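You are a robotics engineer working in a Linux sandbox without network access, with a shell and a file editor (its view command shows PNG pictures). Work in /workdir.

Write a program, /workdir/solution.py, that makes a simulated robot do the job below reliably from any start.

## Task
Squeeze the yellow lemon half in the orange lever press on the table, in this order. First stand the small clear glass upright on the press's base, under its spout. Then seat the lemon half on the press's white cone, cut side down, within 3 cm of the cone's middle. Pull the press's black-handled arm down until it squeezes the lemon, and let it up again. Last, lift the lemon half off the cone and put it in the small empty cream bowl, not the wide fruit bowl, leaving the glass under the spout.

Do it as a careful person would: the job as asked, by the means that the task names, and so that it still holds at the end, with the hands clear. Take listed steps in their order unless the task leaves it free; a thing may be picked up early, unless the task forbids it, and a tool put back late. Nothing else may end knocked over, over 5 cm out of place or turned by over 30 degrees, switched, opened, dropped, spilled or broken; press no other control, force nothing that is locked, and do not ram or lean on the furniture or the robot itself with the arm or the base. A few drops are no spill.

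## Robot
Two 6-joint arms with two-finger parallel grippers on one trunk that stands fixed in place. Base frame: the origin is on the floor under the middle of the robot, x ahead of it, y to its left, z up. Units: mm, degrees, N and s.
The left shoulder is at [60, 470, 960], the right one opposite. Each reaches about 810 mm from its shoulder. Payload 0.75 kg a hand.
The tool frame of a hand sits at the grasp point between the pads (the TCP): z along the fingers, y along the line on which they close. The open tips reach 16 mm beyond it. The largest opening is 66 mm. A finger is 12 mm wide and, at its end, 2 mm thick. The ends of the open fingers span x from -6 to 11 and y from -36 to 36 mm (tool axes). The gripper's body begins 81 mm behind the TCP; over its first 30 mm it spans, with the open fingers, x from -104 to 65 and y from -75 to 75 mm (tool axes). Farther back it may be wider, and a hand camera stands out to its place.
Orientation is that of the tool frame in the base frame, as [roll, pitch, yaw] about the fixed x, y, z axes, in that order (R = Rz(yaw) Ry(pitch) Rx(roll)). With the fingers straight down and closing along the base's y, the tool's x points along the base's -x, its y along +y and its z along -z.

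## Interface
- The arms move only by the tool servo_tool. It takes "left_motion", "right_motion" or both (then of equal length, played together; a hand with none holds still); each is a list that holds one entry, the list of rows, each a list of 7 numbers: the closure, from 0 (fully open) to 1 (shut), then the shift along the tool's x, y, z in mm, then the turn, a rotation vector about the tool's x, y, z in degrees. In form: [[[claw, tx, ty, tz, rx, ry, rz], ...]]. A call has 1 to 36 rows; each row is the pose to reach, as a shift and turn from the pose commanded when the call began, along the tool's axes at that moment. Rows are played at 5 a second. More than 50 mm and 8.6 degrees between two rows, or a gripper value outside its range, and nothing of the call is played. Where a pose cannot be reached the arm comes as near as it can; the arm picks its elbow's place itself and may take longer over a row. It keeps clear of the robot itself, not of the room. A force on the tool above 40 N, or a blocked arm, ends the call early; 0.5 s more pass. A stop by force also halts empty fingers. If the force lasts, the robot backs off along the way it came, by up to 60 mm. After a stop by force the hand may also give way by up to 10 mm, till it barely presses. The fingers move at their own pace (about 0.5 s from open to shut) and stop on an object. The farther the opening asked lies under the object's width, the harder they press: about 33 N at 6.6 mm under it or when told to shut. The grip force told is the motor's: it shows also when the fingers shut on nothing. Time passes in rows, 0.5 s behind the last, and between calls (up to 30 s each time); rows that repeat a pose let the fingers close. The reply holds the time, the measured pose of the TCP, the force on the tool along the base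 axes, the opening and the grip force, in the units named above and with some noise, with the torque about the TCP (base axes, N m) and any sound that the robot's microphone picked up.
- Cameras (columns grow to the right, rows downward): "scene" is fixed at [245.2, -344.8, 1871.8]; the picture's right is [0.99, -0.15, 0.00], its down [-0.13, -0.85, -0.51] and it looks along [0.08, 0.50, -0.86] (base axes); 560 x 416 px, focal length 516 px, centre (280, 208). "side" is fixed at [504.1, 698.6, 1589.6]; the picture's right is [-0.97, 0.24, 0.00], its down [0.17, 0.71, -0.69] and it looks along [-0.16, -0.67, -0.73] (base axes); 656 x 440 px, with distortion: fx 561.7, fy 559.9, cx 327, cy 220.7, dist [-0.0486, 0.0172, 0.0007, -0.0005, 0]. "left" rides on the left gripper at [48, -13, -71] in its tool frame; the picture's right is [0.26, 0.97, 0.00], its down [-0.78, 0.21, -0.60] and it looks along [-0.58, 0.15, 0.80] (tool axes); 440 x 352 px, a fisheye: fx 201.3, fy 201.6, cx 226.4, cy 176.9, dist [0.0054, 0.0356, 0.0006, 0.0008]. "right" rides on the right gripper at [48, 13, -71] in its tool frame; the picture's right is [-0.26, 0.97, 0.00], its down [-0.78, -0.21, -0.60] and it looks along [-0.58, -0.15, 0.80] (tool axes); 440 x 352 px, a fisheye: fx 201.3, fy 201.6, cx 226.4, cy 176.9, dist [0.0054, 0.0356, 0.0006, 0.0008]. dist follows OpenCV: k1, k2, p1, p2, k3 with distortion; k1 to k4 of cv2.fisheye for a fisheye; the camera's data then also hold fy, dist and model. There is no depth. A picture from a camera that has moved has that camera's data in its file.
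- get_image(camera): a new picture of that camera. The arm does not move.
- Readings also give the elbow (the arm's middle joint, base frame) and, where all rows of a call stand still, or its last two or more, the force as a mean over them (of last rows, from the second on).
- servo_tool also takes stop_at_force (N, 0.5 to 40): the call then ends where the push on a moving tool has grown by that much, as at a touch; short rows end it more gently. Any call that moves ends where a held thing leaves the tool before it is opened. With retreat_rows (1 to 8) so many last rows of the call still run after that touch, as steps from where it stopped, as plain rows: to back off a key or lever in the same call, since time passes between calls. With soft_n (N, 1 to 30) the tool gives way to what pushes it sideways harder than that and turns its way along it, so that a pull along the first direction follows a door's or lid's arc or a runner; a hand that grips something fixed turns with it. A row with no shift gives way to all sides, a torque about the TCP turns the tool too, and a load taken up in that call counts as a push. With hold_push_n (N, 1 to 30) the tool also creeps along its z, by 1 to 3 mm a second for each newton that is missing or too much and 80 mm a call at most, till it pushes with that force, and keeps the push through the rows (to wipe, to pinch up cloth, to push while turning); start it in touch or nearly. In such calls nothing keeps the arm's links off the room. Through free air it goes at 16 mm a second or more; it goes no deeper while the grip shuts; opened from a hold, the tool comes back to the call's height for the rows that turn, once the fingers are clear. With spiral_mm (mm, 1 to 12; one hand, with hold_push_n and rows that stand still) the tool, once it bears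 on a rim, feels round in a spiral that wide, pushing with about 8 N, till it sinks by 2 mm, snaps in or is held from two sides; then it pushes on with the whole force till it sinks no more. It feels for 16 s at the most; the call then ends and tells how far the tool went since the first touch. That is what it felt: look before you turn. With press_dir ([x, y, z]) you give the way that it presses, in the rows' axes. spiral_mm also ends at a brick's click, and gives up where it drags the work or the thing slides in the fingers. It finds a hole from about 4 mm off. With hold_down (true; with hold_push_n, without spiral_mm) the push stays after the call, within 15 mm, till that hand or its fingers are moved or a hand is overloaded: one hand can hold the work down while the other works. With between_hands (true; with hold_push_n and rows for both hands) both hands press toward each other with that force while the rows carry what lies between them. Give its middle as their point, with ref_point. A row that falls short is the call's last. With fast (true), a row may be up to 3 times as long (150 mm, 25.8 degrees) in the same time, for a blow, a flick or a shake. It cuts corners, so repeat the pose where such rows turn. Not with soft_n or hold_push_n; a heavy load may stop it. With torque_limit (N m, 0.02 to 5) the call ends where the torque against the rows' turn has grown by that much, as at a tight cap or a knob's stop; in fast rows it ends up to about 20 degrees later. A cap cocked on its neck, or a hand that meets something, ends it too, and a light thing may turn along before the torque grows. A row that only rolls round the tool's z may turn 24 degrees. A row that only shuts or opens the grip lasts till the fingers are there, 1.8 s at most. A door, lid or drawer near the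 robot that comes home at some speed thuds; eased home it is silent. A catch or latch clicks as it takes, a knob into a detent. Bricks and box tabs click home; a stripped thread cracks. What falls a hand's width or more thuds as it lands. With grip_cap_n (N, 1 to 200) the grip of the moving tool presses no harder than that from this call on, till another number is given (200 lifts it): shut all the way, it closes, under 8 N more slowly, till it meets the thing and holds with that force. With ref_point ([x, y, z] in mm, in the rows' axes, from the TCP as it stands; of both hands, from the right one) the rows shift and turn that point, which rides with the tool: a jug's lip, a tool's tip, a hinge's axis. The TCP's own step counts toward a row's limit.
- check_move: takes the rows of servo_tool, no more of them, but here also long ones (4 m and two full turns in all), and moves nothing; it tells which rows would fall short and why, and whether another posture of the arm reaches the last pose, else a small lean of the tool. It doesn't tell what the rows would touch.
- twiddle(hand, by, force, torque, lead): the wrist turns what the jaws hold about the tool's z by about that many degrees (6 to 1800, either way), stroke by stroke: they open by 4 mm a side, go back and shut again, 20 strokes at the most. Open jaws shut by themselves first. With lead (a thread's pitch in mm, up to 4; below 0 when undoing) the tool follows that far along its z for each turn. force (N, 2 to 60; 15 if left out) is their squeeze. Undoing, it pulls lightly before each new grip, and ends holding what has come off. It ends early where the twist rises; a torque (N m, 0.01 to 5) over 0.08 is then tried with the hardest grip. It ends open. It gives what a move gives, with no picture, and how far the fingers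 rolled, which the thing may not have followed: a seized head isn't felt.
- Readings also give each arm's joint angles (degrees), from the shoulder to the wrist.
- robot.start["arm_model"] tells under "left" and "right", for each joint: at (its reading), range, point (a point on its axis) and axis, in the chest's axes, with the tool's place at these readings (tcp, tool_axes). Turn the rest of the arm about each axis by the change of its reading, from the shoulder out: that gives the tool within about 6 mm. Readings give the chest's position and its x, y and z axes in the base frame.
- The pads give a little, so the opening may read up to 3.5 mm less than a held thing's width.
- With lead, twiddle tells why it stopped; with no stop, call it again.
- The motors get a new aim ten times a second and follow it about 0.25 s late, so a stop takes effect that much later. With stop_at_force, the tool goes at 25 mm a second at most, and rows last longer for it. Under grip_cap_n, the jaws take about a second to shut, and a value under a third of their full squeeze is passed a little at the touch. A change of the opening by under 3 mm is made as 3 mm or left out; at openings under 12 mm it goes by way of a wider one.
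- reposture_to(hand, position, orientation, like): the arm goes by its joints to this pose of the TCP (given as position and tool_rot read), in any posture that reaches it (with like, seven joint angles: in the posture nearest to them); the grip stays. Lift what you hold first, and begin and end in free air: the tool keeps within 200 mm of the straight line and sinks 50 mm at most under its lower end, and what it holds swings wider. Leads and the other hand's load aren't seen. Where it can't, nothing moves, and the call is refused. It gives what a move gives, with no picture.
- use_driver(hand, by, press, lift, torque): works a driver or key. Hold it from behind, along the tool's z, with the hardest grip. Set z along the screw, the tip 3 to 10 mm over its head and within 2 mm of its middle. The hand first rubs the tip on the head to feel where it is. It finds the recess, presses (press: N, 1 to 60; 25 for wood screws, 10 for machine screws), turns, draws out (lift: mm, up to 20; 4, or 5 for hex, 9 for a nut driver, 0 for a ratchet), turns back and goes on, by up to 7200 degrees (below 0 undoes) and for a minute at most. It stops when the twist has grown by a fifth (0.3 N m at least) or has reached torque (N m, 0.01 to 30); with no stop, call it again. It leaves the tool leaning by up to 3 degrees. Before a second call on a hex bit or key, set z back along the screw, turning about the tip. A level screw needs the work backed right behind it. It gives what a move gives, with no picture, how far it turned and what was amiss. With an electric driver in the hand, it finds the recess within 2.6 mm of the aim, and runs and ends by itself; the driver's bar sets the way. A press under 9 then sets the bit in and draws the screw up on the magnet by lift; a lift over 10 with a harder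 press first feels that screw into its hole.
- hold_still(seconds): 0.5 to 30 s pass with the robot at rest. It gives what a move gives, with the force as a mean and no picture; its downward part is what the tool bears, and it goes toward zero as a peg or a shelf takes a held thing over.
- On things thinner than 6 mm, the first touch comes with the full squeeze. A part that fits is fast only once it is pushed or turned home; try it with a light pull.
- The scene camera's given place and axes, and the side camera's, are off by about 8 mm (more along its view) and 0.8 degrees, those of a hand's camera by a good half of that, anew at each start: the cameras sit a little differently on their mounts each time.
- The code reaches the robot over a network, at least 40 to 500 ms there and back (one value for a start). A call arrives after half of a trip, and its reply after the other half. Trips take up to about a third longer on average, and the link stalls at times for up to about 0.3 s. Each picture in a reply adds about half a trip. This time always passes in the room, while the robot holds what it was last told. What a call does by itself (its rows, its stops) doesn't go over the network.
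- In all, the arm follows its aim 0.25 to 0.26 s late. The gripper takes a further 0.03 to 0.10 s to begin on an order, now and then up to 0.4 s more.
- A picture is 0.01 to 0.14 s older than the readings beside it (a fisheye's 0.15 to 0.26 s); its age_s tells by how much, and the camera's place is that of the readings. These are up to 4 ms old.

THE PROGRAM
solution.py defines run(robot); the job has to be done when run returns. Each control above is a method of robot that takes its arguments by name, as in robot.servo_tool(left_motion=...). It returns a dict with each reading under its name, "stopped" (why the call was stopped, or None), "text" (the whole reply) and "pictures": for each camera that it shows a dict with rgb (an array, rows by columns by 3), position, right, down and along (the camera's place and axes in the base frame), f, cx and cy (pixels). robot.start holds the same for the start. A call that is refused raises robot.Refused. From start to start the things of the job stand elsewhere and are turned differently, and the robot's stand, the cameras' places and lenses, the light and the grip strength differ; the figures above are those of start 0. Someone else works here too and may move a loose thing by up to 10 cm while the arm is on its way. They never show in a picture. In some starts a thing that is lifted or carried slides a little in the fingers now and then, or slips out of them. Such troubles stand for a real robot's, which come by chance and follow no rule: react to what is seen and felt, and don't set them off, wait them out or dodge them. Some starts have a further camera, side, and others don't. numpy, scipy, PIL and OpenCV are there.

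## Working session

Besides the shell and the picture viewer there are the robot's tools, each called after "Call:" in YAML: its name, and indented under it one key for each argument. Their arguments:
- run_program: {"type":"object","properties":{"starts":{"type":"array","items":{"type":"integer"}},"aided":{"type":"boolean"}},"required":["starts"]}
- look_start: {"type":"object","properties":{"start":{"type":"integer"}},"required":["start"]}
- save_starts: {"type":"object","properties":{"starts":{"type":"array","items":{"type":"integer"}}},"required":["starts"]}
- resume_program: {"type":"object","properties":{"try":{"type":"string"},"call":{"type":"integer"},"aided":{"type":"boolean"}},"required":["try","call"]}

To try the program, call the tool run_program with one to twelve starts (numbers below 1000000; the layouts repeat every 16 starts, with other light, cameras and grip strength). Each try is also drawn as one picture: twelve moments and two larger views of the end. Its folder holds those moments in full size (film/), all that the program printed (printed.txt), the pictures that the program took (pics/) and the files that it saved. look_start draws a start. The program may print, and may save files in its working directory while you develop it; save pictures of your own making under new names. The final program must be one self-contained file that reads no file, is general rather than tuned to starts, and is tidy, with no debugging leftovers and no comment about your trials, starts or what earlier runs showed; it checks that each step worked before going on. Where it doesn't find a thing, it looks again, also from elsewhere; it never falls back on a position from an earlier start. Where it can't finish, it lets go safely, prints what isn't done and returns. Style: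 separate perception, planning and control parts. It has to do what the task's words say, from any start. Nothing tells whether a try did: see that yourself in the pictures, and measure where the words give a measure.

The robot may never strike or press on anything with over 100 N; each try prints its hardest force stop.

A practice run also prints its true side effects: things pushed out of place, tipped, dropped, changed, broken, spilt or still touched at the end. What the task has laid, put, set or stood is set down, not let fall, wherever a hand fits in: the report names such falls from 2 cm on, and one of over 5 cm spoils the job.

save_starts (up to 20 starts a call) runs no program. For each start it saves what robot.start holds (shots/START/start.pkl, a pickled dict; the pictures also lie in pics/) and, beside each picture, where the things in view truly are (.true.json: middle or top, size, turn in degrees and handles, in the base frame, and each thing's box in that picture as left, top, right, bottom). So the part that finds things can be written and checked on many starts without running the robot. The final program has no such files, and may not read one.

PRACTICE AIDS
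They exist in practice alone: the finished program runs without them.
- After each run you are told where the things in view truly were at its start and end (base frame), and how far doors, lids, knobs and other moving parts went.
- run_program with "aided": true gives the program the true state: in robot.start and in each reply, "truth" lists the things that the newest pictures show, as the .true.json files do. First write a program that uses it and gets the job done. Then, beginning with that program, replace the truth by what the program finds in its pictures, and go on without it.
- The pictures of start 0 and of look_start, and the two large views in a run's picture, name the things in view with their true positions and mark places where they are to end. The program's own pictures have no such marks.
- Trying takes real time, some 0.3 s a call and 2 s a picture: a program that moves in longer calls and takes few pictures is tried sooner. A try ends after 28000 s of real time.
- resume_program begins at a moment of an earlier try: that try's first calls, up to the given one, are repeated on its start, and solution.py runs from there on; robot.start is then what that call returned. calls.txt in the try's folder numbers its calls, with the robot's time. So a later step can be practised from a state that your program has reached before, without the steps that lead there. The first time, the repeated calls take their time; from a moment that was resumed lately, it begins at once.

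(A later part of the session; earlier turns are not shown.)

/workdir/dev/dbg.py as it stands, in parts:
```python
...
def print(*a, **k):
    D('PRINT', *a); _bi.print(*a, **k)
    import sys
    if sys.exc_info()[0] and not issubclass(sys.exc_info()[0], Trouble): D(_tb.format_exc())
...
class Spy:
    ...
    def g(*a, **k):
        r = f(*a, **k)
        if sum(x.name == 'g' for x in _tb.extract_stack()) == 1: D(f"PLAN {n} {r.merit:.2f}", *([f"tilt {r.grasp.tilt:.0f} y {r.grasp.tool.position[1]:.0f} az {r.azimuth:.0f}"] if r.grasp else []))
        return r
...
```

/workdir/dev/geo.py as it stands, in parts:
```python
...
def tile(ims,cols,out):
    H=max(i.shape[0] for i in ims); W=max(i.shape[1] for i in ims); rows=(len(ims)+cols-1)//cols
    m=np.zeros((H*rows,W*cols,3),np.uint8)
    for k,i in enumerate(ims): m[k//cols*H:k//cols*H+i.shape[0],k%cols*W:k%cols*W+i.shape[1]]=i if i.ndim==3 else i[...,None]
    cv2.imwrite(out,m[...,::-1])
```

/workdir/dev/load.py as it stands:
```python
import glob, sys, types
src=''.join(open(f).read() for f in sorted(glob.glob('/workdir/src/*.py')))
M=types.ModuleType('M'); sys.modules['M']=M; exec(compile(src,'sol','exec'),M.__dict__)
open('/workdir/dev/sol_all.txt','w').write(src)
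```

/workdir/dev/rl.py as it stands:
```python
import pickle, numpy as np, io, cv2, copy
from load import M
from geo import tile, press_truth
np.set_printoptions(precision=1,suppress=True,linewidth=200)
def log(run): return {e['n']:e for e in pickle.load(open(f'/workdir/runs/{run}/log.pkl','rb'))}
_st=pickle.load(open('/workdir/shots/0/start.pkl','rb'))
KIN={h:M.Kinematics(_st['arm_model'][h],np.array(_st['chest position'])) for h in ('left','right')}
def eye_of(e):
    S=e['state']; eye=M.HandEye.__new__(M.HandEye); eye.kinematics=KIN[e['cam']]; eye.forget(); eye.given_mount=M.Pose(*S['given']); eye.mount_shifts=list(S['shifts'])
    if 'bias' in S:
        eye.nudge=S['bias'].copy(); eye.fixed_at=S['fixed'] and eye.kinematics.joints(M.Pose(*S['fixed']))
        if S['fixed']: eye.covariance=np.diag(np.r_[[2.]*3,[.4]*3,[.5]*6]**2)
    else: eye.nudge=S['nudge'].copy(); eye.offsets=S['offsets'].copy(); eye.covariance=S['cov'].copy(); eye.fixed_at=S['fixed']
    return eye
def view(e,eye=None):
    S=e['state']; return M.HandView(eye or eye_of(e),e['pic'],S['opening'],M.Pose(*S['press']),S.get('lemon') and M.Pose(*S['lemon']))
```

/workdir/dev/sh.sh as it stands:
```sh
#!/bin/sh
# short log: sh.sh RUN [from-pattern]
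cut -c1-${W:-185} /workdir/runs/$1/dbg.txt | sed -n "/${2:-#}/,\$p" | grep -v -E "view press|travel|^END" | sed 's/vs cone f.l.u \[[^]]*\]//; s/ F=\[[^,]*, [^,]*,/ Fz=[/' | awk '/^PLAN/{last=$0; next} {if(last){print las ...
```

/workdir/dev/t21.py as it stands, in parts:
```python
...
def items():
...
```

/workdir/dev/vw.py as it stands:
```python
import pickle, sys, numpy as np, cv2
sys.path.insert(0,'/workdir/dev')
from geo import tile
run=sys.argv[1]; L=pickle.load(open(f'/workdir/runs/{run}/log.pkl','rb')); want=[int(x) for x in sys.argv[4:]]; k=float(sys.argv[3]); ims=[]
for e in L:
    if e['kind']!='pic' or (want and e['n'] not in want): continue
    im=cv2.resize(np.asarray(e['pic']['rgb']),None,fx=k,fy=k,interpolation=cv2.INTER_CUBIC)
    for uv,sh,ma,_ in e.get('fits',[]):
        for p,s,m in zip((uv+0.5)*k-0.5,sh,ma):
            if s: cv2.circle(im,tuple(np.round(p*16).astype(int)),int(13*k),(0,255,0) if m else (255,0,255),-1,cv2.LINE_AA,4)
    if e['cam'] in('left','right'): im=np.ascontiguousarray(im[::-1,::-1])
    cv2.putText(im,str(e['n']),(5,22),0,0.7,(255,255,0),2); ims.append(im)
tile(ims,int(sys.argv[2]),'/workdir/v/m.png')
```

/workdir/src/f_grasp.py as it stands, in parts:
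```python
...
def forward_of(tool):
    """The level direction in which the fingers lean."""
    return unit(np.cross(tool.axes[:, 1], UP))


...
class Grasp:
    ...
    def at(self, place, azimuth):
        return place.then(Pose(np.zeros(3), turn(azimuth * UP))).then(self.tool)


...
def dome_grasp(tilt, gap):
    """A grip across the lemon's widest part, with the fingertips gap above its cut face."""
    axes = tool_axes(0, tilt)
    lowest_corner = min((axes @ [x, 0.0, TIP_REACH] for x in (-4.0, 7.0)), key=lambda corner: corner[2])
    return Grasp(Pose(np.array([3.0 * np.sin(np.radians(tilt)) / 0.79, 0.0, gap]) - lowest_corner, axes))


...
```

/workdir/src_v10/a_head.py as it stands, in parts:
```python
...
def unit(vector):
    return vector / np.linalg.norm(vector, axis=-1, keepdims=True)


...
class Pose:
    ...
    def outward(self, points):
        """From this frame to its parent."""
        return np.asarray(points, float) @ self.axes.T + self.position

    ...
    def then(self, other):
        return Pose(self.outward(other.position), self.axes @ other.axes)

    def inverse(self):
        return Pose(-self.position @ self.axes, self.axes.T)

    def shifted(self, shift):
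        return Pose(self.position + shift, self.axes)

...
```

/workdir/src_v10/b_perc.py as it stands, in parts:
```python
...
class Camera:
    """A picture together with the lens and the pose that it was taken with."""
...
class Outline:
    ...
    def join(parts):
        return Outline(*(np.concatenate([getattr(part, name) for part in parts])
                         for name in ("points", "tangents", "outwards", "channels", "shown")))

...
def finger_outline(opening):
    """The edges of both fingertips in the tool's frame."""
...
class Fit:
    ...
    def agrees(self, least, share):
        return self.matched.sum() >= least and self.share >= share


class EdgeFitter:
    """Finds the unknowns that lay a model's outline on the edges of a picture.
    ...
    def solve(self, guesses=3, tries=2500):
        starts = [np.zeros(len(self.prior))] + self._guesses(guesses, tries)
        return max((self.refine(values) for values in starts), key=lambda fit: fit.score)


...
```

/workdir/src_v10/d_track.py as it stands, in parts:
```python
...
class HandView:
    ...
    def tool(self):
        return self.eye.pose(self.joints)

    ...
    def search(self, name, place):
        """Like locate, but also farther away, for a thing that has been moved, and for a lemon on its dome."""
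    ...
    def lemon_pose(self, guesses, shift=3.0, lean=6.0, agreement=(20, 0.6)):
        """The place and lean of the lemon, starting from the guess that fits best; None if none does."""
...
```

```bash
cd /workdir; dev/sh.sh 035_start4006 "STEP seat_lemon" | grep -v -E "cone_top|ease_to|x24|x12" | cut -c1-170 | head -150
```

```text
STEP seat_lemon
PLAN plan_lemon_pick 0.94 tilt 48 y 0 az -90
     locate lemon 52/55 shift=[-0.9  8.2 -5.4] -> [ 291.4 -173.5  745. ] | true [295.0, -183.0, 763.0] tilt 0 err [-0.8  9.1  0. ]
  #33 t=82.4 l _come_near.move r6 p=[284.3, -146.7, 786.3] Fz=[ 8.3] w=66.0 gf=0.0  
     locate lemon 53/54 shift=[ 0.6 -0.8 -0.4] -> [ 292.  -174.3  745. ] | true [295.0, -183.0, 763.0] tilt 0 err [-0.2  8.3  0. ]
  #35 t=85.4 l take_lemon.move r7 p=[286.8, -169.0, 758.4] Fz=[ 11.9] w=66.0 gf=0.0  
  #36 t=88.0 l take_lemon.grip r6 p=[283.1, -170.8, 758.6] Fz=[ 8.6] w=55.4 gf=19.2  
     locate lemon 24/46 shift=[-7.3 -3.3 -0. ] -> None | true [287.0, -185.0, 763.0] tilt 0
  #38 t=92.0 l take_lemon.move r7 p=[284.8, -160.7, 783.0] Fz=[ 0.6] w=0.0 gf=25.9 STOP stopped in row 6 (left hand): the held thing left the tool; the commanded pose is 
PRINT seat_lemon: the left arm was stopped: stopped in row 6 (left hand): the held thing left the tool; the commanded pose is now the measured one
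  #39 t=94.1 l _free_hands.grip r6 p=[284.8, -160.9, 783.2] Fz=[ 0.5] w=0.0 gf=26.1  
  #40 t=96.9 l _free_hands.open_to r3 p=[284.4, -161.9, 784.0] Fz=[ -0.3] w=66.0 gf=0.0  
STEP find_again lemon
     lemon_pose x1 3/55 None | true [286.0, -197.0, 763.0] tilt 0
  #44 picture scene
STEP seat_lemon
PLAN plan_lemon_pick 0.82 tilt 56 y 0 az -95
     locate lemon 35/35 shift=[ 0.4  5.9 -5.6] -> [ 279.5 -185.1  745. ] | true [286.0, -197.0, 763.0] tilt 0 err [-3.7 11.5  0. ]
  #48 t=124.2 l _come_near.move r7 p=[271.7, -162.8, 789.5] Fz=[ 8.7] w=66.0 gf=0.1  
     locate lemon 0/54 shift=[0. 0. 0.] -> None | true [343.0, -133.0, 763.0] tilt 0
  #50 t=127.2 l _still_there.move r7 p=[259.4, -133.3, 842.7] Fz=[ -10.8] w=66.0 gf=0.1  
     locate lemon 1/55 shift=[ 4.4  0.7 -0.3] -> None | true [343.0, -133.0, 763.0] tilt 0
     lemon_pose x1 6/87 None | true [343.0, -133.0, 763.0] tilt 0
     locate lemon 1/55 shift=[ 4.4  0.7 -0.3] -> None | true [343.0, -133.0, 763.0] tilt 0
     locate lemon 26/26 shift=[-7.2 16.7 -0.8] -> None | true [343.0, -133.0, 763.0] tilt 0
     lemon_pose x1 20/87 None | true [343.0, -133.0, 763.0] tilt 0
     locate lemon 26/26 shift=[-7.5 17.2 -0.5] -> [ 337.5 -122.8  745. ] | true [343.0, -133.0, 763.0] tilt 0 err [-2.5  9.7  0. ]
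PRINT seat_lemon: the lemon lies otherwise than planned
STEP seat_lemon
PLAN plan_lemon_pick 0.70 tilt 44 y 0 az -45
     locate lemon 33/55 shift=[ 16.4 -11.1   7.7] -> None | true [343.0, -133.0, 763.0] tilt 0
     lemon_pose x1 50/113 None | true [343.0, -133.0, 763.0] tilt 0
     locate lemon 23/55 shift=[ 19.6 -14.3   3.1] -> [ 357.1 -137.1  745. ] | true [343.0, -133.0, 763.0] tilt 0 err [17.1 -4.7  0. ]
PRINT seat_lemon: the lemon lies otherwise than planned
STEP seat_lemon
PLAN plan_lemon_pick 0.94 tilt 48 y 0 az -40
     locate lemon 55/55 shift=[-5.7  5.4  8.5] -> [ 351.4 -131.8  745. ] | true [343.0, -133.0, 763.0] tilt 0 err [11.4  0.7  0. ]
  #56 t=142.0 l _come_near.move r5 p=[322.4, -117.3, 797.0] Fz=[ 8.1] w=66.0 gf=0.1  
     locate lemon 46/54 shift=[ 0.2 -0.3 -0.5] -> [ 351.7 -132.1  745. ] | true [343.0, -133.0, 763.0] tilt 0 err [11.6  0.4  0. ]
  #58 t=145.2 l take_lemon.move r7 p=[342.9, -129.1, 763.5] Fz=[ 9.0] w=66.0 gf=0.0  
  #59 t=147.7 l take_lemon.grip r6 p=[344.9, -129.8, 764.2] Fz=[ 4.5] w=56.4 gf=18.1  
     locate lemon 18/44 shift=[ 2.3 -2.7 -0.4] -> None | true [343.0, -134.0, 763.0] tilt 1
  #61 t=150.7 l take_lemon.move r7 p=[338.9, -122.1, 793.2] Fz=[ -12.1] w=56.4 gf=18.1  
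     lemon_pose x1 45/46 held [ 8.8  0.2 16.7] lean f/l [0.3 0.5]  | true [338.0, -127.0, 793.0] tilt 1 err [12.3 -0.6 -0.9]
PLAN plan_lemon_seat 0.94 tilt 48 y 0 az -20
SABOTAGE [318.1 406.  855. ]
PRINT seat_lemon: sabotage
  #67 t=173.8 l _free_hands.grip r6 p=[311.7, 405.1, 857.1] Fz=[ 3.2] w=0.0 gf=7.1  
  #68 t=175.7 l _free_hands.open_to r3 p=[311.9, 405.2, 856.9] Fz=[ 2.5] w=66.0 gf=0.1  
STEP find_again lemon
     lemon_pose x1 3/55 None | true [329.0, 386.0, 763.0] tilt 168
STEP seat_lemon
PLAN plan_lemon_pick -1.00
STEP _shift_lemon
PLAN plan_lemon_pick 0.71 tilt 76 y 0 az -80
     lemon_pose x1 6/45 None | true [329.0, 386.0, 763.0] tilt 168
  #73 t=199.0 l see.move r4 p=[467.2, 105.1, 1025.5] Fz=[ -9.0] w=66.0 gf=0.0  
     lemon_pose x1 4/54 None | true [329.0, 386.0, 763.0] tilt 168
  #75 t=205.2 l see.move r4 p=[469.2, 80.3, 974.3] Fz=[ 7.6] w=66.0 gf=0.1  
PRINT seat_lemon: the lemon is not where it was
STEP find_again lemon
     lemon_pose x1 3/55 None | true [329.0, 386.0, 763.0] tilt 168
STEP seat_lemon
PLAN plan_lemon_pick -1.00
STEP _shift_lemon
PLAN plan_lemon_pick 0.76 tilt 76 y 0 az -70
     lemon_pose x1 4/47 None | true [329.0, 386.0, 763.0] tilt 168
  #80 t=223.2 l see.move r4 p=[452.2, 103.4, 1027.4] Fz=[ -9.7] w=66.0 gf=0.0  
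     lemon_pose x1 10/55 None | true [329.0, 386.0, 763.0] tilt 168
  #82 t=231.9 l see.move r4 p=[458.1, 75.9, 983.6] Fz=[ -0.6] w=66.0 gf=0.1  
PRINT seat_lemon: the lemon is not where it was
STEP find_again lemon
     lemon_pose x1 2/55 None | true [329.0, 386.0, 763.0] tilt 168
STEP seat_lemon
PLAN plan_lemon_pick -1.00
STEP _shift_lemon
PLAN plan_lemon_pick 0.80 tilt 76 y 0 az -75
     lemon_pose x1 3/46 None | true [329.0, 386.0, 763.0] tilt 168
  #87 t=248.5 l see.move r4 p=[458.6, 105.7, 1022.1] Fz=[ -9.1] w=66.0 gf=0.1  
     lemon_pose x1 9/54 None | true [329.0, 386.0, 763.0] tilt 168
  #89 t=254.4 l see.move r4 p=[463.1, 77.4, 978.5] Fz=[ 6.8] w=66.0 gf=0.1  
PRINT seat_lemon: the lemon is not where it was
STEP find_again lemon
     lemon_pose x1 2/55 None | true [329.0, 386.0, 763.0] tilt 168
STEP seat_lemon
PLAN plan_lemon_pick -1.00
STEP _shift_lemon
PLAN plan_lemon_pick 0.75 tilt 76 y 0 az -70
     lemon_pose x1 3/46 None | true [329.0, 386.0, 763.0] tilt 168
  #94 t=270.7 l see.move r4 p=[453.6, 103.9, 1027.7] Fz=[ -9.4] w=66.0 gf=0.1  
     lemon_pose x1 10/55 None | true [329.0, 386.0, 763.0] tilt 168
  #96 t=276.9 l see.move r4 p=[457.6, 77.5, 980.0] Fz=[ 6.8] w=66.0 gf=0.1  
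PRINT seat_lemon: the lemon is not where it was
STEP find_again lemon
     lemon_pose x1 3/55 None | true [329.0, 386.0, 763.0] tilt 168
STEP seat_lemon
PLAN plan_lemon_pick -1.00
STEP _shift_lemon
PLAN plan_lemon_pick 0.75 tilt 76 y 0 az -70
     lemon_pose x1 2/46 None | true [329.0, 386.0, 763.0] tilt 168
  #101 t=293.3 l see.move r4 p=[452.8, 102.6, 1027.5] Fz=[ -10.3] w=66.0 gf=0.2  
     lemon_pose x1 11/55 None | true [329.0, 386.0, 763.0] tilt 168
  #103 t=299.1 l see.move r4 p=[461.5, 77.0, 985.4] Fz=[ 2.4] w=66.0 gf=0.1  
PRINT seat_lemon: the lemon is not where it was
STEP find_again lemon
     lemon_pose x1 2/56 None | true [329.0, 386.0, 763.0] tilt 168
STEP seat_lemon
PLAN plan_lemon_pick -1.00
STEP _shift_lemon
PLAN plan_lemon_pick 0.76 tilt 76 y 0 az -75
     lemon_pose x1 3/44 None | true [329.0, 386.0, 763.0] tilt 168
  #108 t=315.0 l see.move r4 p=[459.8, 104.5, 1023.8] Fz=[ -9.5] w=66.0 gf=0.1  
     lemon_pose x1 11/54 None | true [329.0, 386.0, 763.0] tilt 168
  #110 t=321.4 l see.move r4 p=[460.7, 77.9, 977.2] Fz=[ 5.3] w=66.0 gf=0.1  
PRINT seat_lemon: the lemon is not where it was
STEP find_again lemon
     lemon_pose x1 2/55 None | true [329.0, 386.0, 763.0] tilt 168
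STEP seat_lemon
PLAN plan_lemon_pick -1.00
STEP _shift_lemon
PLAN plan_lemon_pick 0.76 tilt 76 y 0 az -70
     lemon_pose x1 2/47 None | true [329.0, 386.0, 763.0] tilt 168
  #115 t=340.9 l see.move r4 p=[455.9, 103.5, 1027.2] Fz=[ -9.2] w=66.0 gf=0.1  
     lemon_pose x1 10/55 None | true [329.0, 386.0, 763.0] tilt 168
  #117 t=349.0 l see.move r4 p=[459.4, 75.6, 984.0] Fz=[ -2.0] w=66.0 gf=0.0  
PRINT seat_lemon: the lemon is not where it was
STEP find_again lemon
     lemon_pose x1 2/55 None | true [329.0, 386.0, 763.0] tilt 168
STEP seat_lemon
PLAN plan_lemon_pick -1.00
STEP _shift_lemon
PLAN plan_lemon_pick 0.74 tilt 76 y 0 az -75
     lemon_pose x1 6/48 None | true [329.0, 386.0, 763.0] tilt 168
  #122 t=368.3 l see.move r4 p=[462.9, 105.0, 1029.1] Fz=[ -9.8] w=66.0 gf=0.1  
     lemon_pose x1 8/54 None | true [329.0, 386.0, 763.0] tilt 168
  #124 t=375.2 l see.move r5 p=[463.0, 79.2, 980.0] Fz=[ 7.1] w=66.0 gf=0.0  
PRINT seat_lemon: the lemon lies otherwise than planned
STEP seat_lemon
PLAN plan_lemon_pick -1.00
STEP _shift_lemon
PLAN plan_lemon_pick 0.98 tilt 16 y 0 az 90
     lemon_pose x1 0/55 None | true [329.0, 386.0, 763.0] tilt 168
  #129 t=398.1 r see.move r4 p=[520.6, -103.9, 1041.3] Fz=[ -7.2] w=66.0 gf=0.1  
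     lemon_pose x1 0/55 None | true [329.0, 386.0, 763.0] tilt 168
  #131 t=406.6 r see.move r4 p=[519.4, -74.5, 997.0] Fz=[ 1.8] w=66.0 gf=0.0  
PRINT seat_lemon: the lemon is not where it was
STEP find_again lemon
     lemon_pose x1 3/55 None | true [329.0, 386.0, 763.0] tilt 168
STEP seat_lemon
PLAN plan_lemon_pick -1.00
```

```bash
cd /workdir; grep -n -E "#(3[3-8]) " runs/035_start4006/dbg.txt | cut -c1-170; grep -E "x12" runs/035_start4006/dbg.txt | cut -c1-150 | head -4; python3 dev/vw.py 035_start4006 2 1.6 34 37 60 70; tail -12 runs/035_start4006/dbg.txt | cut -c1-200
```

```text
51:  #33 t=82.4 l _come_near.move r6 p=[284.3, -146.7, 786.3] F=[-6.9, 17.5, 8.3] w=66.0 gf=0.0  
52:  #34 view press=False 0/0 new=[0. 0. 0. 0. 0. 0.] tool=[ 294.4 -146.5  794.9]
54:  #35 t=85.4 l take_lemon.move r7 p=[286.8, -169.0, 758.4] F=[-11.3, 21.4, 11.9] w=66.0 gf=0.0  
55:  #36 t=88.0 l take_lemon.grip r6 p=[283.1, -170.8, 758.6] F=[-8.3, 15.8, 8.6] w=55.4 gf=19.2  
56:  #37 view press=False 0/0 new=[0. 0. 0. 0. 0. 0.] tool=[ 293.2 -170.9  767.9]
58:  #38 t=92.0 l take_lemon.move r7 p=[284.8, -160.7, 783.0] F=[-2.0, 6.0, 0.6] w=0.0 gf=25.9 STOP stopped in row 6 (left hand): the held thing left the tool; the comman
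     lemon_pose x12 31/85 None | true [286.0, -197.0, 763.0] tilt 0
     lemon_pose x12 13/37 None | true [329.0, 386.0, 763.0] tilt 168
     lemon_pose x12 39/108 None | true [329.0, 386.0, 763.0] tilt 168
     lemon_pose x12 18/71 None | true [329.0, 386.0, 763.0] tilt 168
PLAN plan_lemon_pick 0.44 tilt -128 y 0 az 85
  #176 t=573.6 l _travel2.travel r7 p=[322.5, 444.4, 861.1] F=[13.4, 5.2, -7.1] w=66.0 gf=0.1  
  #177 view press=True 69/76 new=[ 1.9 -0.9  0.9 -0.2 -0.   0.5] tool=[323.8 449.8 860.4]
     locate lemon 27/56 shift=[  2.3 -19.5  -0. ] -> None | true [329.0, 386.0, 763.0] tilt 168
     lemon_pose x1 107/117 held [  3.7  11.7 100.9] lean f/l [-9.2 -7.3] vs cone f/l/u [-344.1 -152.3 -176.4] | true [329.0, 386.0, 763.0] tilt 168 err [2.5 0.4 2.3]
  #178 t=576.9 l _come_near.move r6 p=[333.4, 398.9, 819.6] F=[1.0, -4.2, 34.3] w=65.1 gf=0.0  
  #179 view press=True 42/68 new=[-0.7 -0.3 -0.3 -0.   0.3  0.1] tool=[334.3 404.7 818.4]
     lemon_pose x1 84/87 held [10.2 -2.9 39.6] lean f/l [-9.2 -7.9] vs cone f/l/u [-337.  -166.9 -175.9] | true [329.0, 386.0, 763.0] tilt 168 err [ 2.2 -0.   2.8]
  #180 t=579.5 l take_lemon.move r7 p=[339.2, 395.3, 817.9] F=[0.1, -0.4, -0.5] w=66.0 gf=0.0 STOP stopped in row 4 (left hand): the force on the tool passed its limit at 40 N (the readings are from a
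PRINT seat_lemon: the left arm was stopped: stopped in row 4 (left hand): the force on the tool passed its limit at 40 N (the readings are from after the stop); the commanded pose is now the measured 
PRINT Not done: seat the lemon half on the cone; squeeze the lemon half; put the lemon half in the small bowl; leave the glass under the spout (the left arm was stopped: stopped in row 4 (left hand): 
  #181 t=585.4 l _travel2.travel r25 p=[301.1, 478.8, 1166.4] F=[1.2, 0.8, -9.7] w=66.0 gf=0.1  EXTRA stops so far: 1, the hardest at 40 N
```

View /workdir/v/m.png

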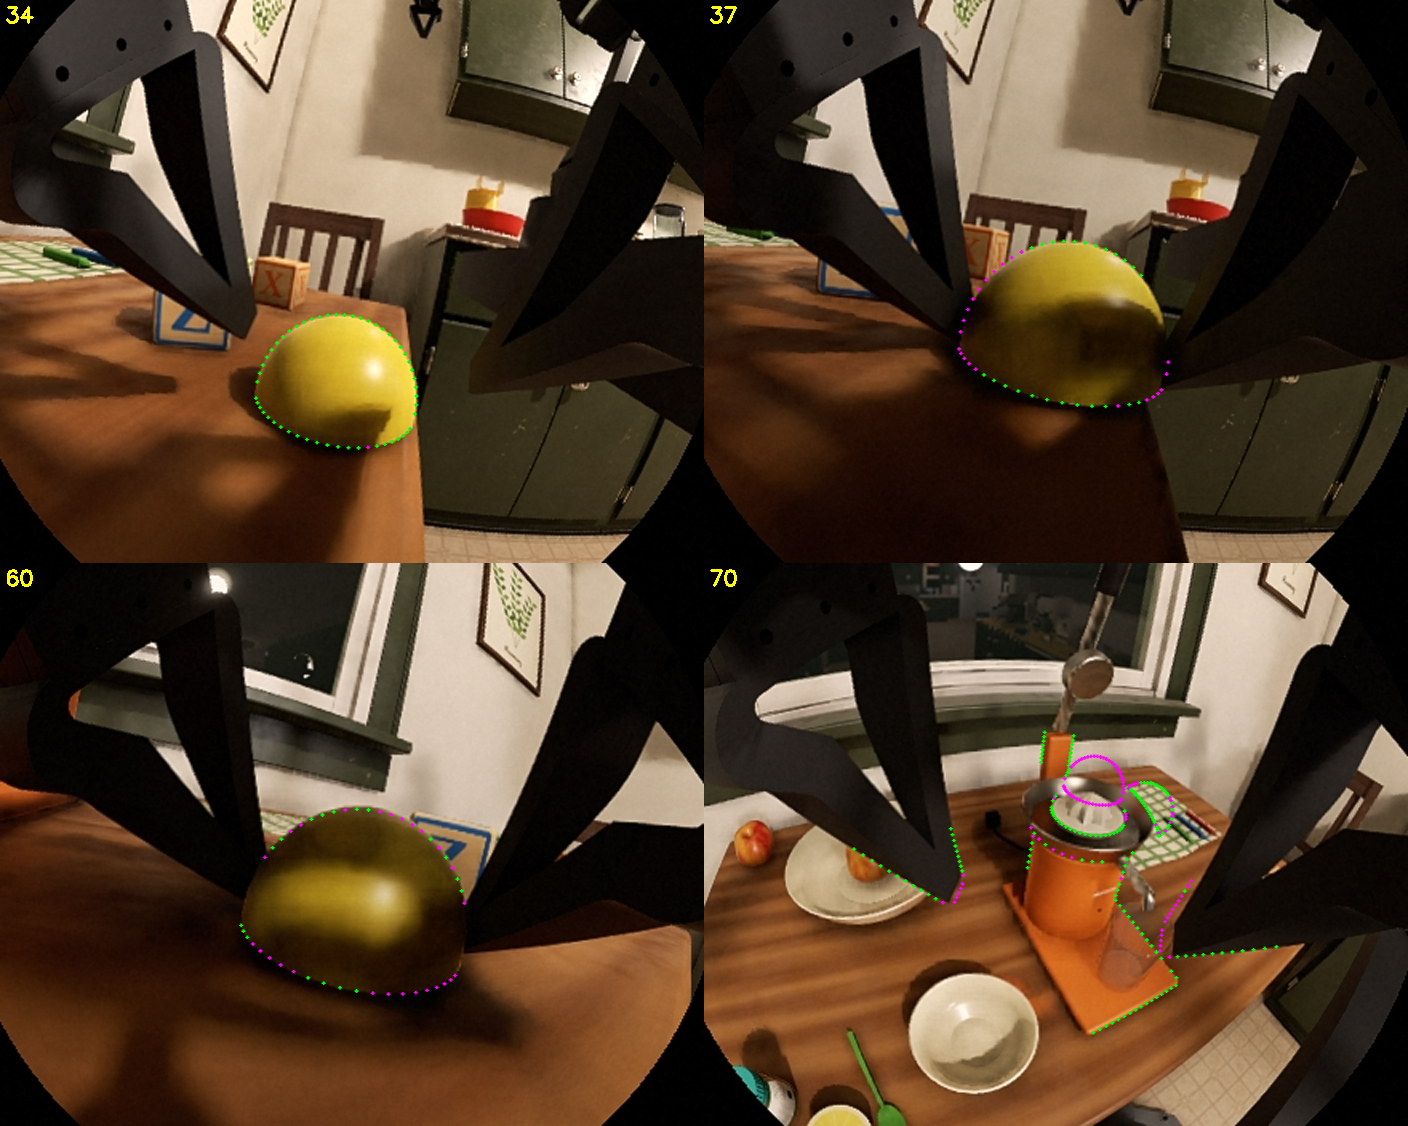

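```bash
cd /workdir/dev; cat > t77.py <<'EOF'
from rl import *
from t13 import rd
import re,glob
for run in sorted(glob.glob('/workdir/runs/035*')):
    run=run.split('/')[-1]; T=open(f'/workdir/runs/{run}/dbg.txt').read().split('\n'); L=log(run)
    for i,l in enumerate(T):
        if l.startswith('PLAN plan_lemon_pick'): plan=l[21:].split()
        if 'take_lemon.grip' in l and 'view' in T[i+1]:
            n=int(re.search(r'#(\d+)',l)[1]); e=L[n+1]; v=view(e); guess=v.tool.then(M.Pose(*e['state']['lemon']))
            rec=[]; rf=M.EdgeFitter.refine
            def rf2(s,x,exact=False):
                f=rf(s,x,exact); rec.append(f); return f
            M.EdgeFitter.refine=rf2
            seen=v.lemon_pose([guess],4.0,2.0,agreement=(10,0.3)); M.EdgeFitter.refine=rf
            fw=M.forward_of(v.tool); lf=np.cross(M.UP,fw); g=M.dome_grasp(float(plan[2]),1.5).tool.inverse().position
            d=seen.position-v.tool.outward(g); held=re.search(r'held (\[[^]]*\])',' '.join(T[i+3:i+8]))
            h=held and v.tool.axes@(np.array(list(map(float,held[1][1:-1].split())))-g)
            d0=guess.position-v.tool.outward(g)
            print(run[9:],n,T[i+2].split()[2],T[i+2].split()[6:8][-1][:4],'best',max((f.matched.sum(),f.shown.sum()) for f in rec[:-1]),'believed',np.array([d0@fw,d0@lf,d0[2]]),'seen',np.array([d@fw,d@lf,d[2]]),'lean',np.degrees(np.arcsin([seen.axes[:,2]@fw,seen.axes[:,2]@lf])),'after lift',held and np.array([h@fw,h@lf,h[2]]), 'regrip' if 'deepen' in T[i+3] else '')
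L=log('035_start4006'); ims=[]
for n in (37,60):
    im=(255*(np.asarray(L[n]['pic']['rgb'])/255.)**0.45).astype(np.uint8)[::-1,::-1][120:290,110:340]; ims.append(cv2.resize(im,None,fx=3.5,fy=3.5,interpolation=cv2.INTER_CUBIC))
tile(ims,2,'/workdir/v/m.png')
EOF
OMP_NUM_THREADS=1 python3 t77.py
```

```text
4006 36 24/46 -> best (np.int64(26), np.int64(45)) believed [-1. -1. -6.] seen [ 2. -9. -6.] lean [0. 1.] after lift None 
4006 59 18/44 -> best (np.int64(21), np.int64(46)) believed [-1.  1. -0.] seen [ 2.  0. -0.] lean [0. 1.] after lift [ 2.  0. -0.] 
417 30 20/46 None best (np.int64(23), np.int64(48)) believed [-2.  1.  0.] seen [-2. -0. -1.] lean [1. 0.] after lift [-1. -0. -0.] 
418 32 43/49 -> best (np.int64(36), np.int64(48)) believed [-1. -2.  0.] seen [ 1. -0.  0.] lean [ 0. -1.] after lift [ 1. -0.  0.] 
419 30 22/45 -> best (np.int64(22), np.int64(46)) believed [-1.  0. -1.] seen [-1.  0. -0.] lean [ 1. -0.] after lift [-2.  0. -1.] 
420 31 33/45 -> best (np.int64(30), np.int64(48)) believed [-1. -2. -1.] seen [ 0.  0. -1.] lean [0. 1.] after lift [ 1.  0. -1.] 
424 31 23/44 -> best (np.int64(23), np.int64(47)) believed [-1. -0. -0.] seen [2. 0. 0.] lean [ 0. -1.] after lift [4. 0. 0.] 
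426 30 38/46 -> best (np.int64(26), np.int64(48)) believed [-1. -2. -1.] seen [ 1.  0. -1.] lean [-0.  0.] after lift [ 2.  0. -1.] 
429 29 34/50 -> best (np.int64(40), np.int64(51)) believed [-1. -2. -1.] seen [ 0.  1. -1.] lean [-0.  1.] after lift [ 0.  1. -1.] 
430 32 35/45 -> best (np.int64(30), np.int64(46)) believed [ 0. -2.  1.] seen [ 3.  0. -0.] lean [-1.  1.] after lift [ 3.  0. -0.] 
431 29 41/48 -> best (np.int64(43), np.int64(49)) believed [-3. -4. -2.] seen [-1. -0. -3.] lean [-0.  0.] after lift [-1. -0. -3.] 
```

View /workdir/v/m.png

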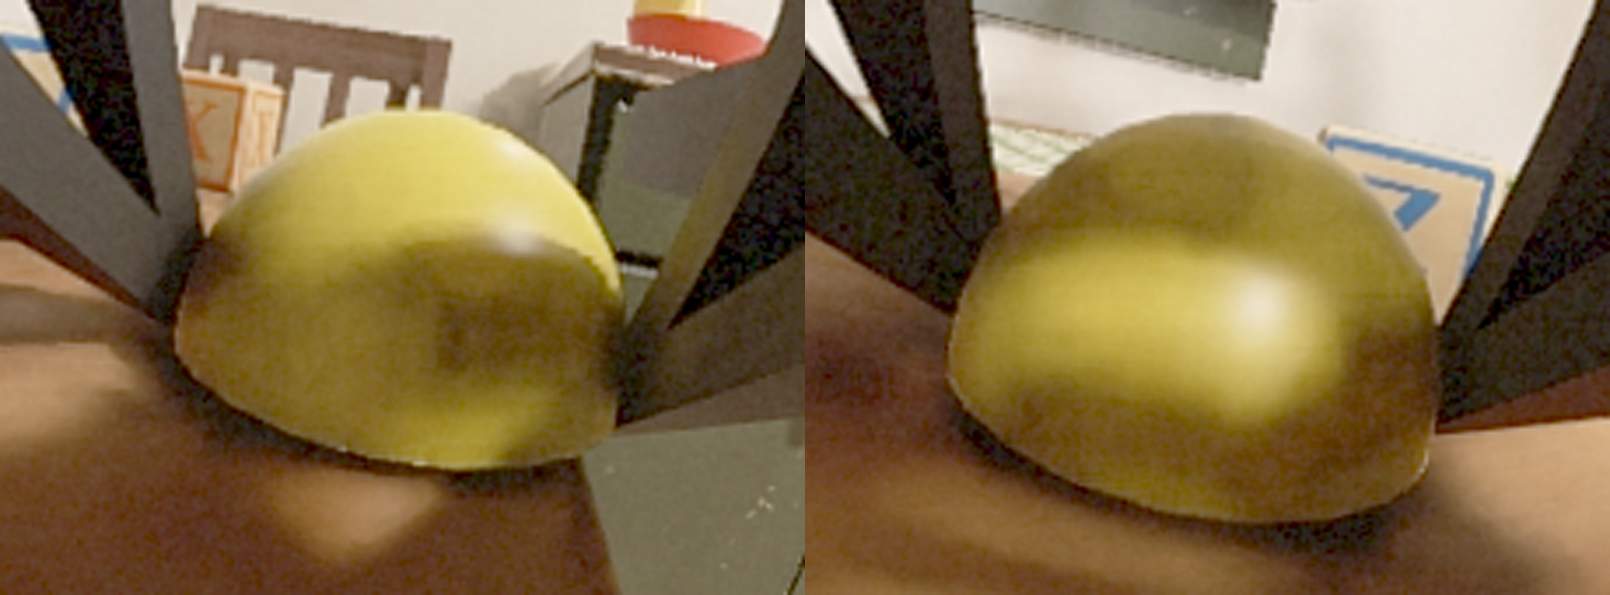

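```bash
cd /workdir/dev; cat > t78.py <<'EOF'
from rl import *
import glob,sys
np.set_printoptions(precision=1,suppress=True,linewidth=220)
for run in sys.argv[1:]:
    L=log(run); last=None
    for n,e in L.items():
        if e['kind']=='pic' and 'state' in e and e['cam']=='left':
            s=e['state']['shifts']
            if len(s)!=last: print(run,n,len(s),s and s[-1], 'median',np.median(s,0) if s else None); last=len(s)
            if len(s)>7: break
EOF
python3 t78.py 035_start4006 034_start4006 034_start4005
```

```text
035_start4006 3 0 [] median None
035_start4006 55 1 [-9.9  8.2  1.4] median [-9.9  8.2  1.4]
035_start4006 57 2 [-10.    8.1   1.6] median [-9.9  8.1  1.5]
034_start4006 3 0 [] median None
034_start4006 83 1 [-9.9  8.2  1.4] median [-9.9  8.2  1.4]
034_start4006 112 2 [-9.9  8.2  1.2] median [-9.9  8.2  1.3]
034_start4006 132 3 [-10.    8.2   1.9] median [-9.9  8.2  1.4]
034_start4006 152 4 [-9.9  8.2  1.4] median [-9.9  8.2  1.4]
034_start4005 3 0 [] median None
034_start4005 5 1 [ 3.1 -0.9 -0.4] median [ 3.1 -0.9 -0.4]
034_start4005 8 2 [ 3.  -0.9 -0.3] median [ 3.  -0.9 -0.4]
034_start4005 27 3 [ 3.  -1.  -0.2] median [ 3.  -0.9 -0.3]
034_start4005 57 4 [ 3.1 -0.9 -0.4] median [ 3.1 -0.9 -0.4]
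034_start4005 72 5 [ 3.5 -0.7  0. ] median [ 3.1 -0.9 -0.3]
034_start4005 75 6 [ 3.6 -0.7  0.1] median [ 3.1 -0.9 -0.3]
034_start4005 95 7 [ 3.3 -0.9 -0.3] median [ 3.1 -0.9 -0.3]
```

```bash
cd /workdir/dev; cat > t79.py <<'EOF'
from rl import *
import glob,sys,os
np.set_printoptions(precision=1,suppress=True,linewidth=220)
seen=set(); data=[]
for f in sorted(glob.glob('/workdir/runs/*/log.pkl'))[::-1]:
    run=f.split('/')[-2]; s=run.split('start')[1]
    if int(run[:3])<19 or s in seen: continue
    try: L=log(run)
    except Exception: continue
    for cam in ('left','right'):
        E=[e for e in L.values() if e['kind']=='pic' and 'state' in e and e['cam']==cam and 'given' in e['state']]
        if not E or not E[-1]['state']['shifts'] or E[0]['state']['shifts']: continue
        seen.add(s); m=np.median(E[-1]['state']['shifts'],0); O=[e for e in E if e['state']['opening']>64 and (e['state'].get('lemon') is None or np.linalg.norm(e['state']['lemon'][0])>70)]
        first=sum(not e['state']['shifts'] for e in O)
        print(run,cam,m,'views till first',first,'accepted',len(E[-1]['state']['shifts']),'of',len(O))
        data.append((run,cam,m,[(e['n'],e['pic'],e['state']['opening'],e['state']['given']) for e in O[:4]]))
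pickle.dump(data,open('/tmp/fingers.pkl','wb')); A=np.array([d[2] for d in data]); print(len(A),A.mean(0),A.std(0),np.abs(A).max(0))
EOF
python3 t79.py
```

```text
035_start431 left [ 0.8 -1.7 -2.4] views till first 1 accepted 10 of 12
035_start430 left [  4.6   1.7 -10.4] views till first 1 accepted 9 of 12
035_start429 left [ 1.6 -6.2 -4.2] views till first 1 accepted 8 of 12
035_start426 left [ 6.4  0.8 -9.7] views till first 1 accepted 10 of 12
035_start424 left [ 0.9  0.2 -4.4] views till first 1 accepted 11 of 12
035_start420 left [0.2 3.  0.1] views till first 1 accepted 6 of 12
035_start419 left [ 1.7  5.1 -0.2] views till first 1 accepted 7 of 12
035_start418 left [-6.5  1.6  2.7] views till first 1 accepted 7 of 12
035_start417 left [-2.8  1.4  0.3] views till first 1 accepted 11 of 12
035_start4006 left [-9.9  8.1  1.5] views till first 6 accepted 2 of 49
035_start4006 right [-3.9  3.8 -2.9] views till first 1 accepted 4 of 5
034_start415 left [-5.2  0.8 -4.1] views till first 1 accepted 6 of 12
034_start414 left [-3.5  0.7  1.3] views till first 1 accepted 10 of 12
034_start413 left [-0.7 -2.8 -2.1] views till first 1 accepted 13 of 15
034_start412 left [ 6.2  0.6 -5.3] views till first 1 accepted 6 of 13
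034_start411 left [-5.5  1.7 -0.3] views till first 1 accepted 10 of 14
034_start409 left [-3.3  0.5  6.2] views till first 1 accepted 8 of 12
034_start402 left [ 2.1  4.7 -7.1] views till first 1 accepted 7 of 12
034_start4007 left [-4.7  1.1 -2.4] views till first 1 accepted 11 of 16
034_start4005 left [ 3.1 -0.9 -0.3] views till first 1 accepted 7 of 12
034_start4004 left [ 0.1 -0.5 -3.5] views till first 1 accepted 8 of 15
034_start400 left [ 3.1  4.8 -4.6] views till first 1 accepted 13 of 14
033_start4 left [ 4.1 -1.1 -6.5] views till first 1 accepted 10 of 11
033_start2 left [-3.4  1.9 -5.6] views till first 1 accepted 8 of 10
033_start2 right [-3.5 -0.3  1.1] views till first 1 accepted 1 of 2
033_start1 left [-0.1 -0.  -1.4] views till first 1 accepted 3 of 5
027_start363 left [-4.7 -2.  -1.7] views till first 1 accepted 10 of 14
027_start361 left [ 0.9 -1.3  1.5] views till first 1 accepted 10 of 14
027_start359 left [ 2.5 -3.3 -3.8] views till first 1 accepted 13 of 16
027_start357 left [-2.2  2.5 -6.1] views till first 1 accepted 6 of 12
027_start356 left [-4.9  2.3 -3.8] views till first 1 accepted 8 of 12
027_start352 left [-2.5 -0.5 -0.8] views till first 1 accepted 12 of 14
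027_start350 left [-4.2  3.8 -3.1] views till first 1 accepted 8 of 14
027_start349 left [-6.4  3.7  4.1] views till first 1 accepted 7 of 12
027_start348 left [-1.5 -3.2  5.5] views till first 1 accepted 6 of 12
027_start347 left [-4.1  0.8 -0.7] views till first 1 accepted 9 of 14
027_start346 left [-9.7  4.8  8.3] views till first 1 accepted 7 of 12
027_start331 left [-3.8  4.8  1.7] views till first 1 accepted 10 of 14
026_start335 left [ 1.7 -5.2 -3.3] views till first 1 accepted 9 of 12
026_start329 left [-6.8  1.2  5.1] views till first 1 accepted 6 of 12
026_start328 left [-1.4 -1.7  6.3] views till first 1 accepted 11 of 14
026_start327 left [-6.   0.3  4.1] views till first 1 accepted 10 of 15
026_start326 left [-4.1  3.5 -5.3] views till first 1 accepted 5 of 10
026_start326 right [-3.1  0.9  8.1] views till first 1 accepted 2 of 3
026_start325 left [-1.9  1.4  4.1] views till first 1 accepted 8 of 13
026_start324 left [ 2.6  1.  -2.8] views till first 1 accepted 9 of 12
026_start323 left [ 0.1 -2.3 -3.6] views till first 1 accepted 7 of 12
026_start322 left [ 0.6 -1.4 -4.1] views till first 1 accepted 6 of 12
026_start321 left [ 0.5 -2.5 -2.9] views till first 1 accepted 11 of 12
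026_start320 left [-1.8  5.4  2.4] views till first 1 accepted 14 of 16
025_start206 left [-5.1 -0.7 -1.1] views till first 1 accepted 10 of 15
025_start205 left [-2.   3.3  0.1] views till first 1 accepted 9 of 12
025_start204 left [ 0.3  1.6 -1.2] views till first 1 accepted 7 of 12
025_start203 left [-2.2  3.7  0.5] views till first 1 accepted 10 of 14
025_start202 left [-3.9  2.6 -0. ] views till first 1 accepted 14 of 19
025_start201 left [-5.3 -2.   4.9] views till first 1 accepted 8 of 12
019_start43 left [-0.4 -2.3  7.2] views till first 1 accepted 9 of 14
019_start41 left [-1.2  0.5  3.7] views till first 1 accepted 8 of 12
019_start40 left [ 2.1  0.6 -0.9] views till first 1 accepted 11 of 12
019_start38 left [-6.7 -3.3  3.1] views till first 1 accepted 5 of 10
019_start38 right [-10.1   1.1   3.6] views till first 1 accepted 2 of 3
019_start37 left [-0.  -3.3 -5.5] views till first 1 accepted 9 of 12
019_start36 left [ 2.7 -3.2  0.7] views till first 1 accepted 7 of 13
019_start35 left [ 0.9 -1.7 -5.1] views till first 1 accepted 7 of 12
019_start34 left [ 2.1 -2.4 -1.6] views till first 1 accepted 7 of 14
019_start33 left [ 2.3  0.7 -1.7] views till first 1 accepted 13 of 14
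019_start32 left [-2.2 -0.9  2.7] views till first 1 accepted 12 of 17
019_start151 left [-1.5 -1.7 -2.5] views till first 1 accepted 12 of 17
019_start110 left [-2.7  3.   0.2] views till first 1 accepted 10 of 14
69 [-1.6  0.6 -0.7] [3.6 2.7 4.1] [10.1  8.1 10.4]
```

```bash
cd /workdir/dev; cat > t80.py <<'EOF'
from rl import *
import time,sys
np.set_printoptions(precision=1,suppress=True,linewidth=220)
data=pickle.load(open('/tmp/fingers.pkl','rb'))
def fit(pic,opening,given,prior,guesses,tries):
    cam=M.Camera(pic); g=M.Pose(*given); f=M.finger_outline(opening)
    return M.EdgeFitter(lambda s:(cam.at(g.shifted(s)),f),prior).solve(guesses=guesses,tries=tries)
rng=np.random.default_rng(0)
for prior,guesses,tries in (([5,3,5],3,600),([6,5,6],4,2000),([7,6,7],6,3000)):
    t=time.time(); acc=bad=n=0; first=0; acc2=bad2=0; o=[]
    for run,cam,m,V in data:
        for k,(num,pic,op,given) in enumerate(V):
            f=fit(pic,op,given,prior,guesses,tries); ok=f.agrees(38,0.7); e=np.linalg.norm(f.values-m); n+=1; acc+=ok; bad+=ok and e>2; first+=ok and k==0
            if '4006' in run and cam=='left': o.append((num,f.values,int(f.matched.sum())))
            if k==0:   # the same picture as if the mount were 13 mm off
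                d=M.unit(rng.normal(size=3))*13; f=fit(pic,op,(given[0]+m-d,given[1]),prior,guesses,tries); ok=f.agrees(38,0.7); acc2+=ok; bad2+=ok and np.linalg.norm(f.values-d)>2
    print(prior,guesses,tries,'n',n,'acc',acc,'bad',bad,'first',first,'of',len(data),'| far acc',acc2,'bad',bad2,f'{(time.time()-t)/n:.2f}s',o,flush=True)
EOF
OMP_NUM_THREADS=1 python3 t80.py
```

```text
[5, 3, 5] 3 600 n 272 acc 234 bad 0 first 68 of 69 | far acc 58 bad 2 0.11s [(3, array([ 2.6,  0.1, -2.8]), 22), (32, array([-4.5, -4.3, -9.7]), 27), (42, array([-8. ,  6.7, -5.8]), 34), (47, array([-9.6,  1.8,  4.2]), 24)]
[6, 5, 6] 4 2000 n 272 acc 235 bad 0 first 69 of 69 | far acc 69 bad 0 0.13s [(3, array([-9.9,  8.3,  1.4]), 44), (32, array([ 9.8, -4.4, -0.6]), 24), (42, array([-9.9,  8.3,  1.4]), 47), (47, array([-9.5,  7.5, -0.2]), 28)]
[7, 6, 7] 6 3000 n 272 acc 235 bad 0 first 69 of 69 | far acc 69 bad 0 0.18s [(3, array([-9.9,  8.3,  1.5]), 44), (32, array([-10. ,   8.4,   1.6]), 32), (42, array([-9.9,  8.3,  1.4]), 47), (47, array([-12.5,  11.1,   7.9]), 31)]
```

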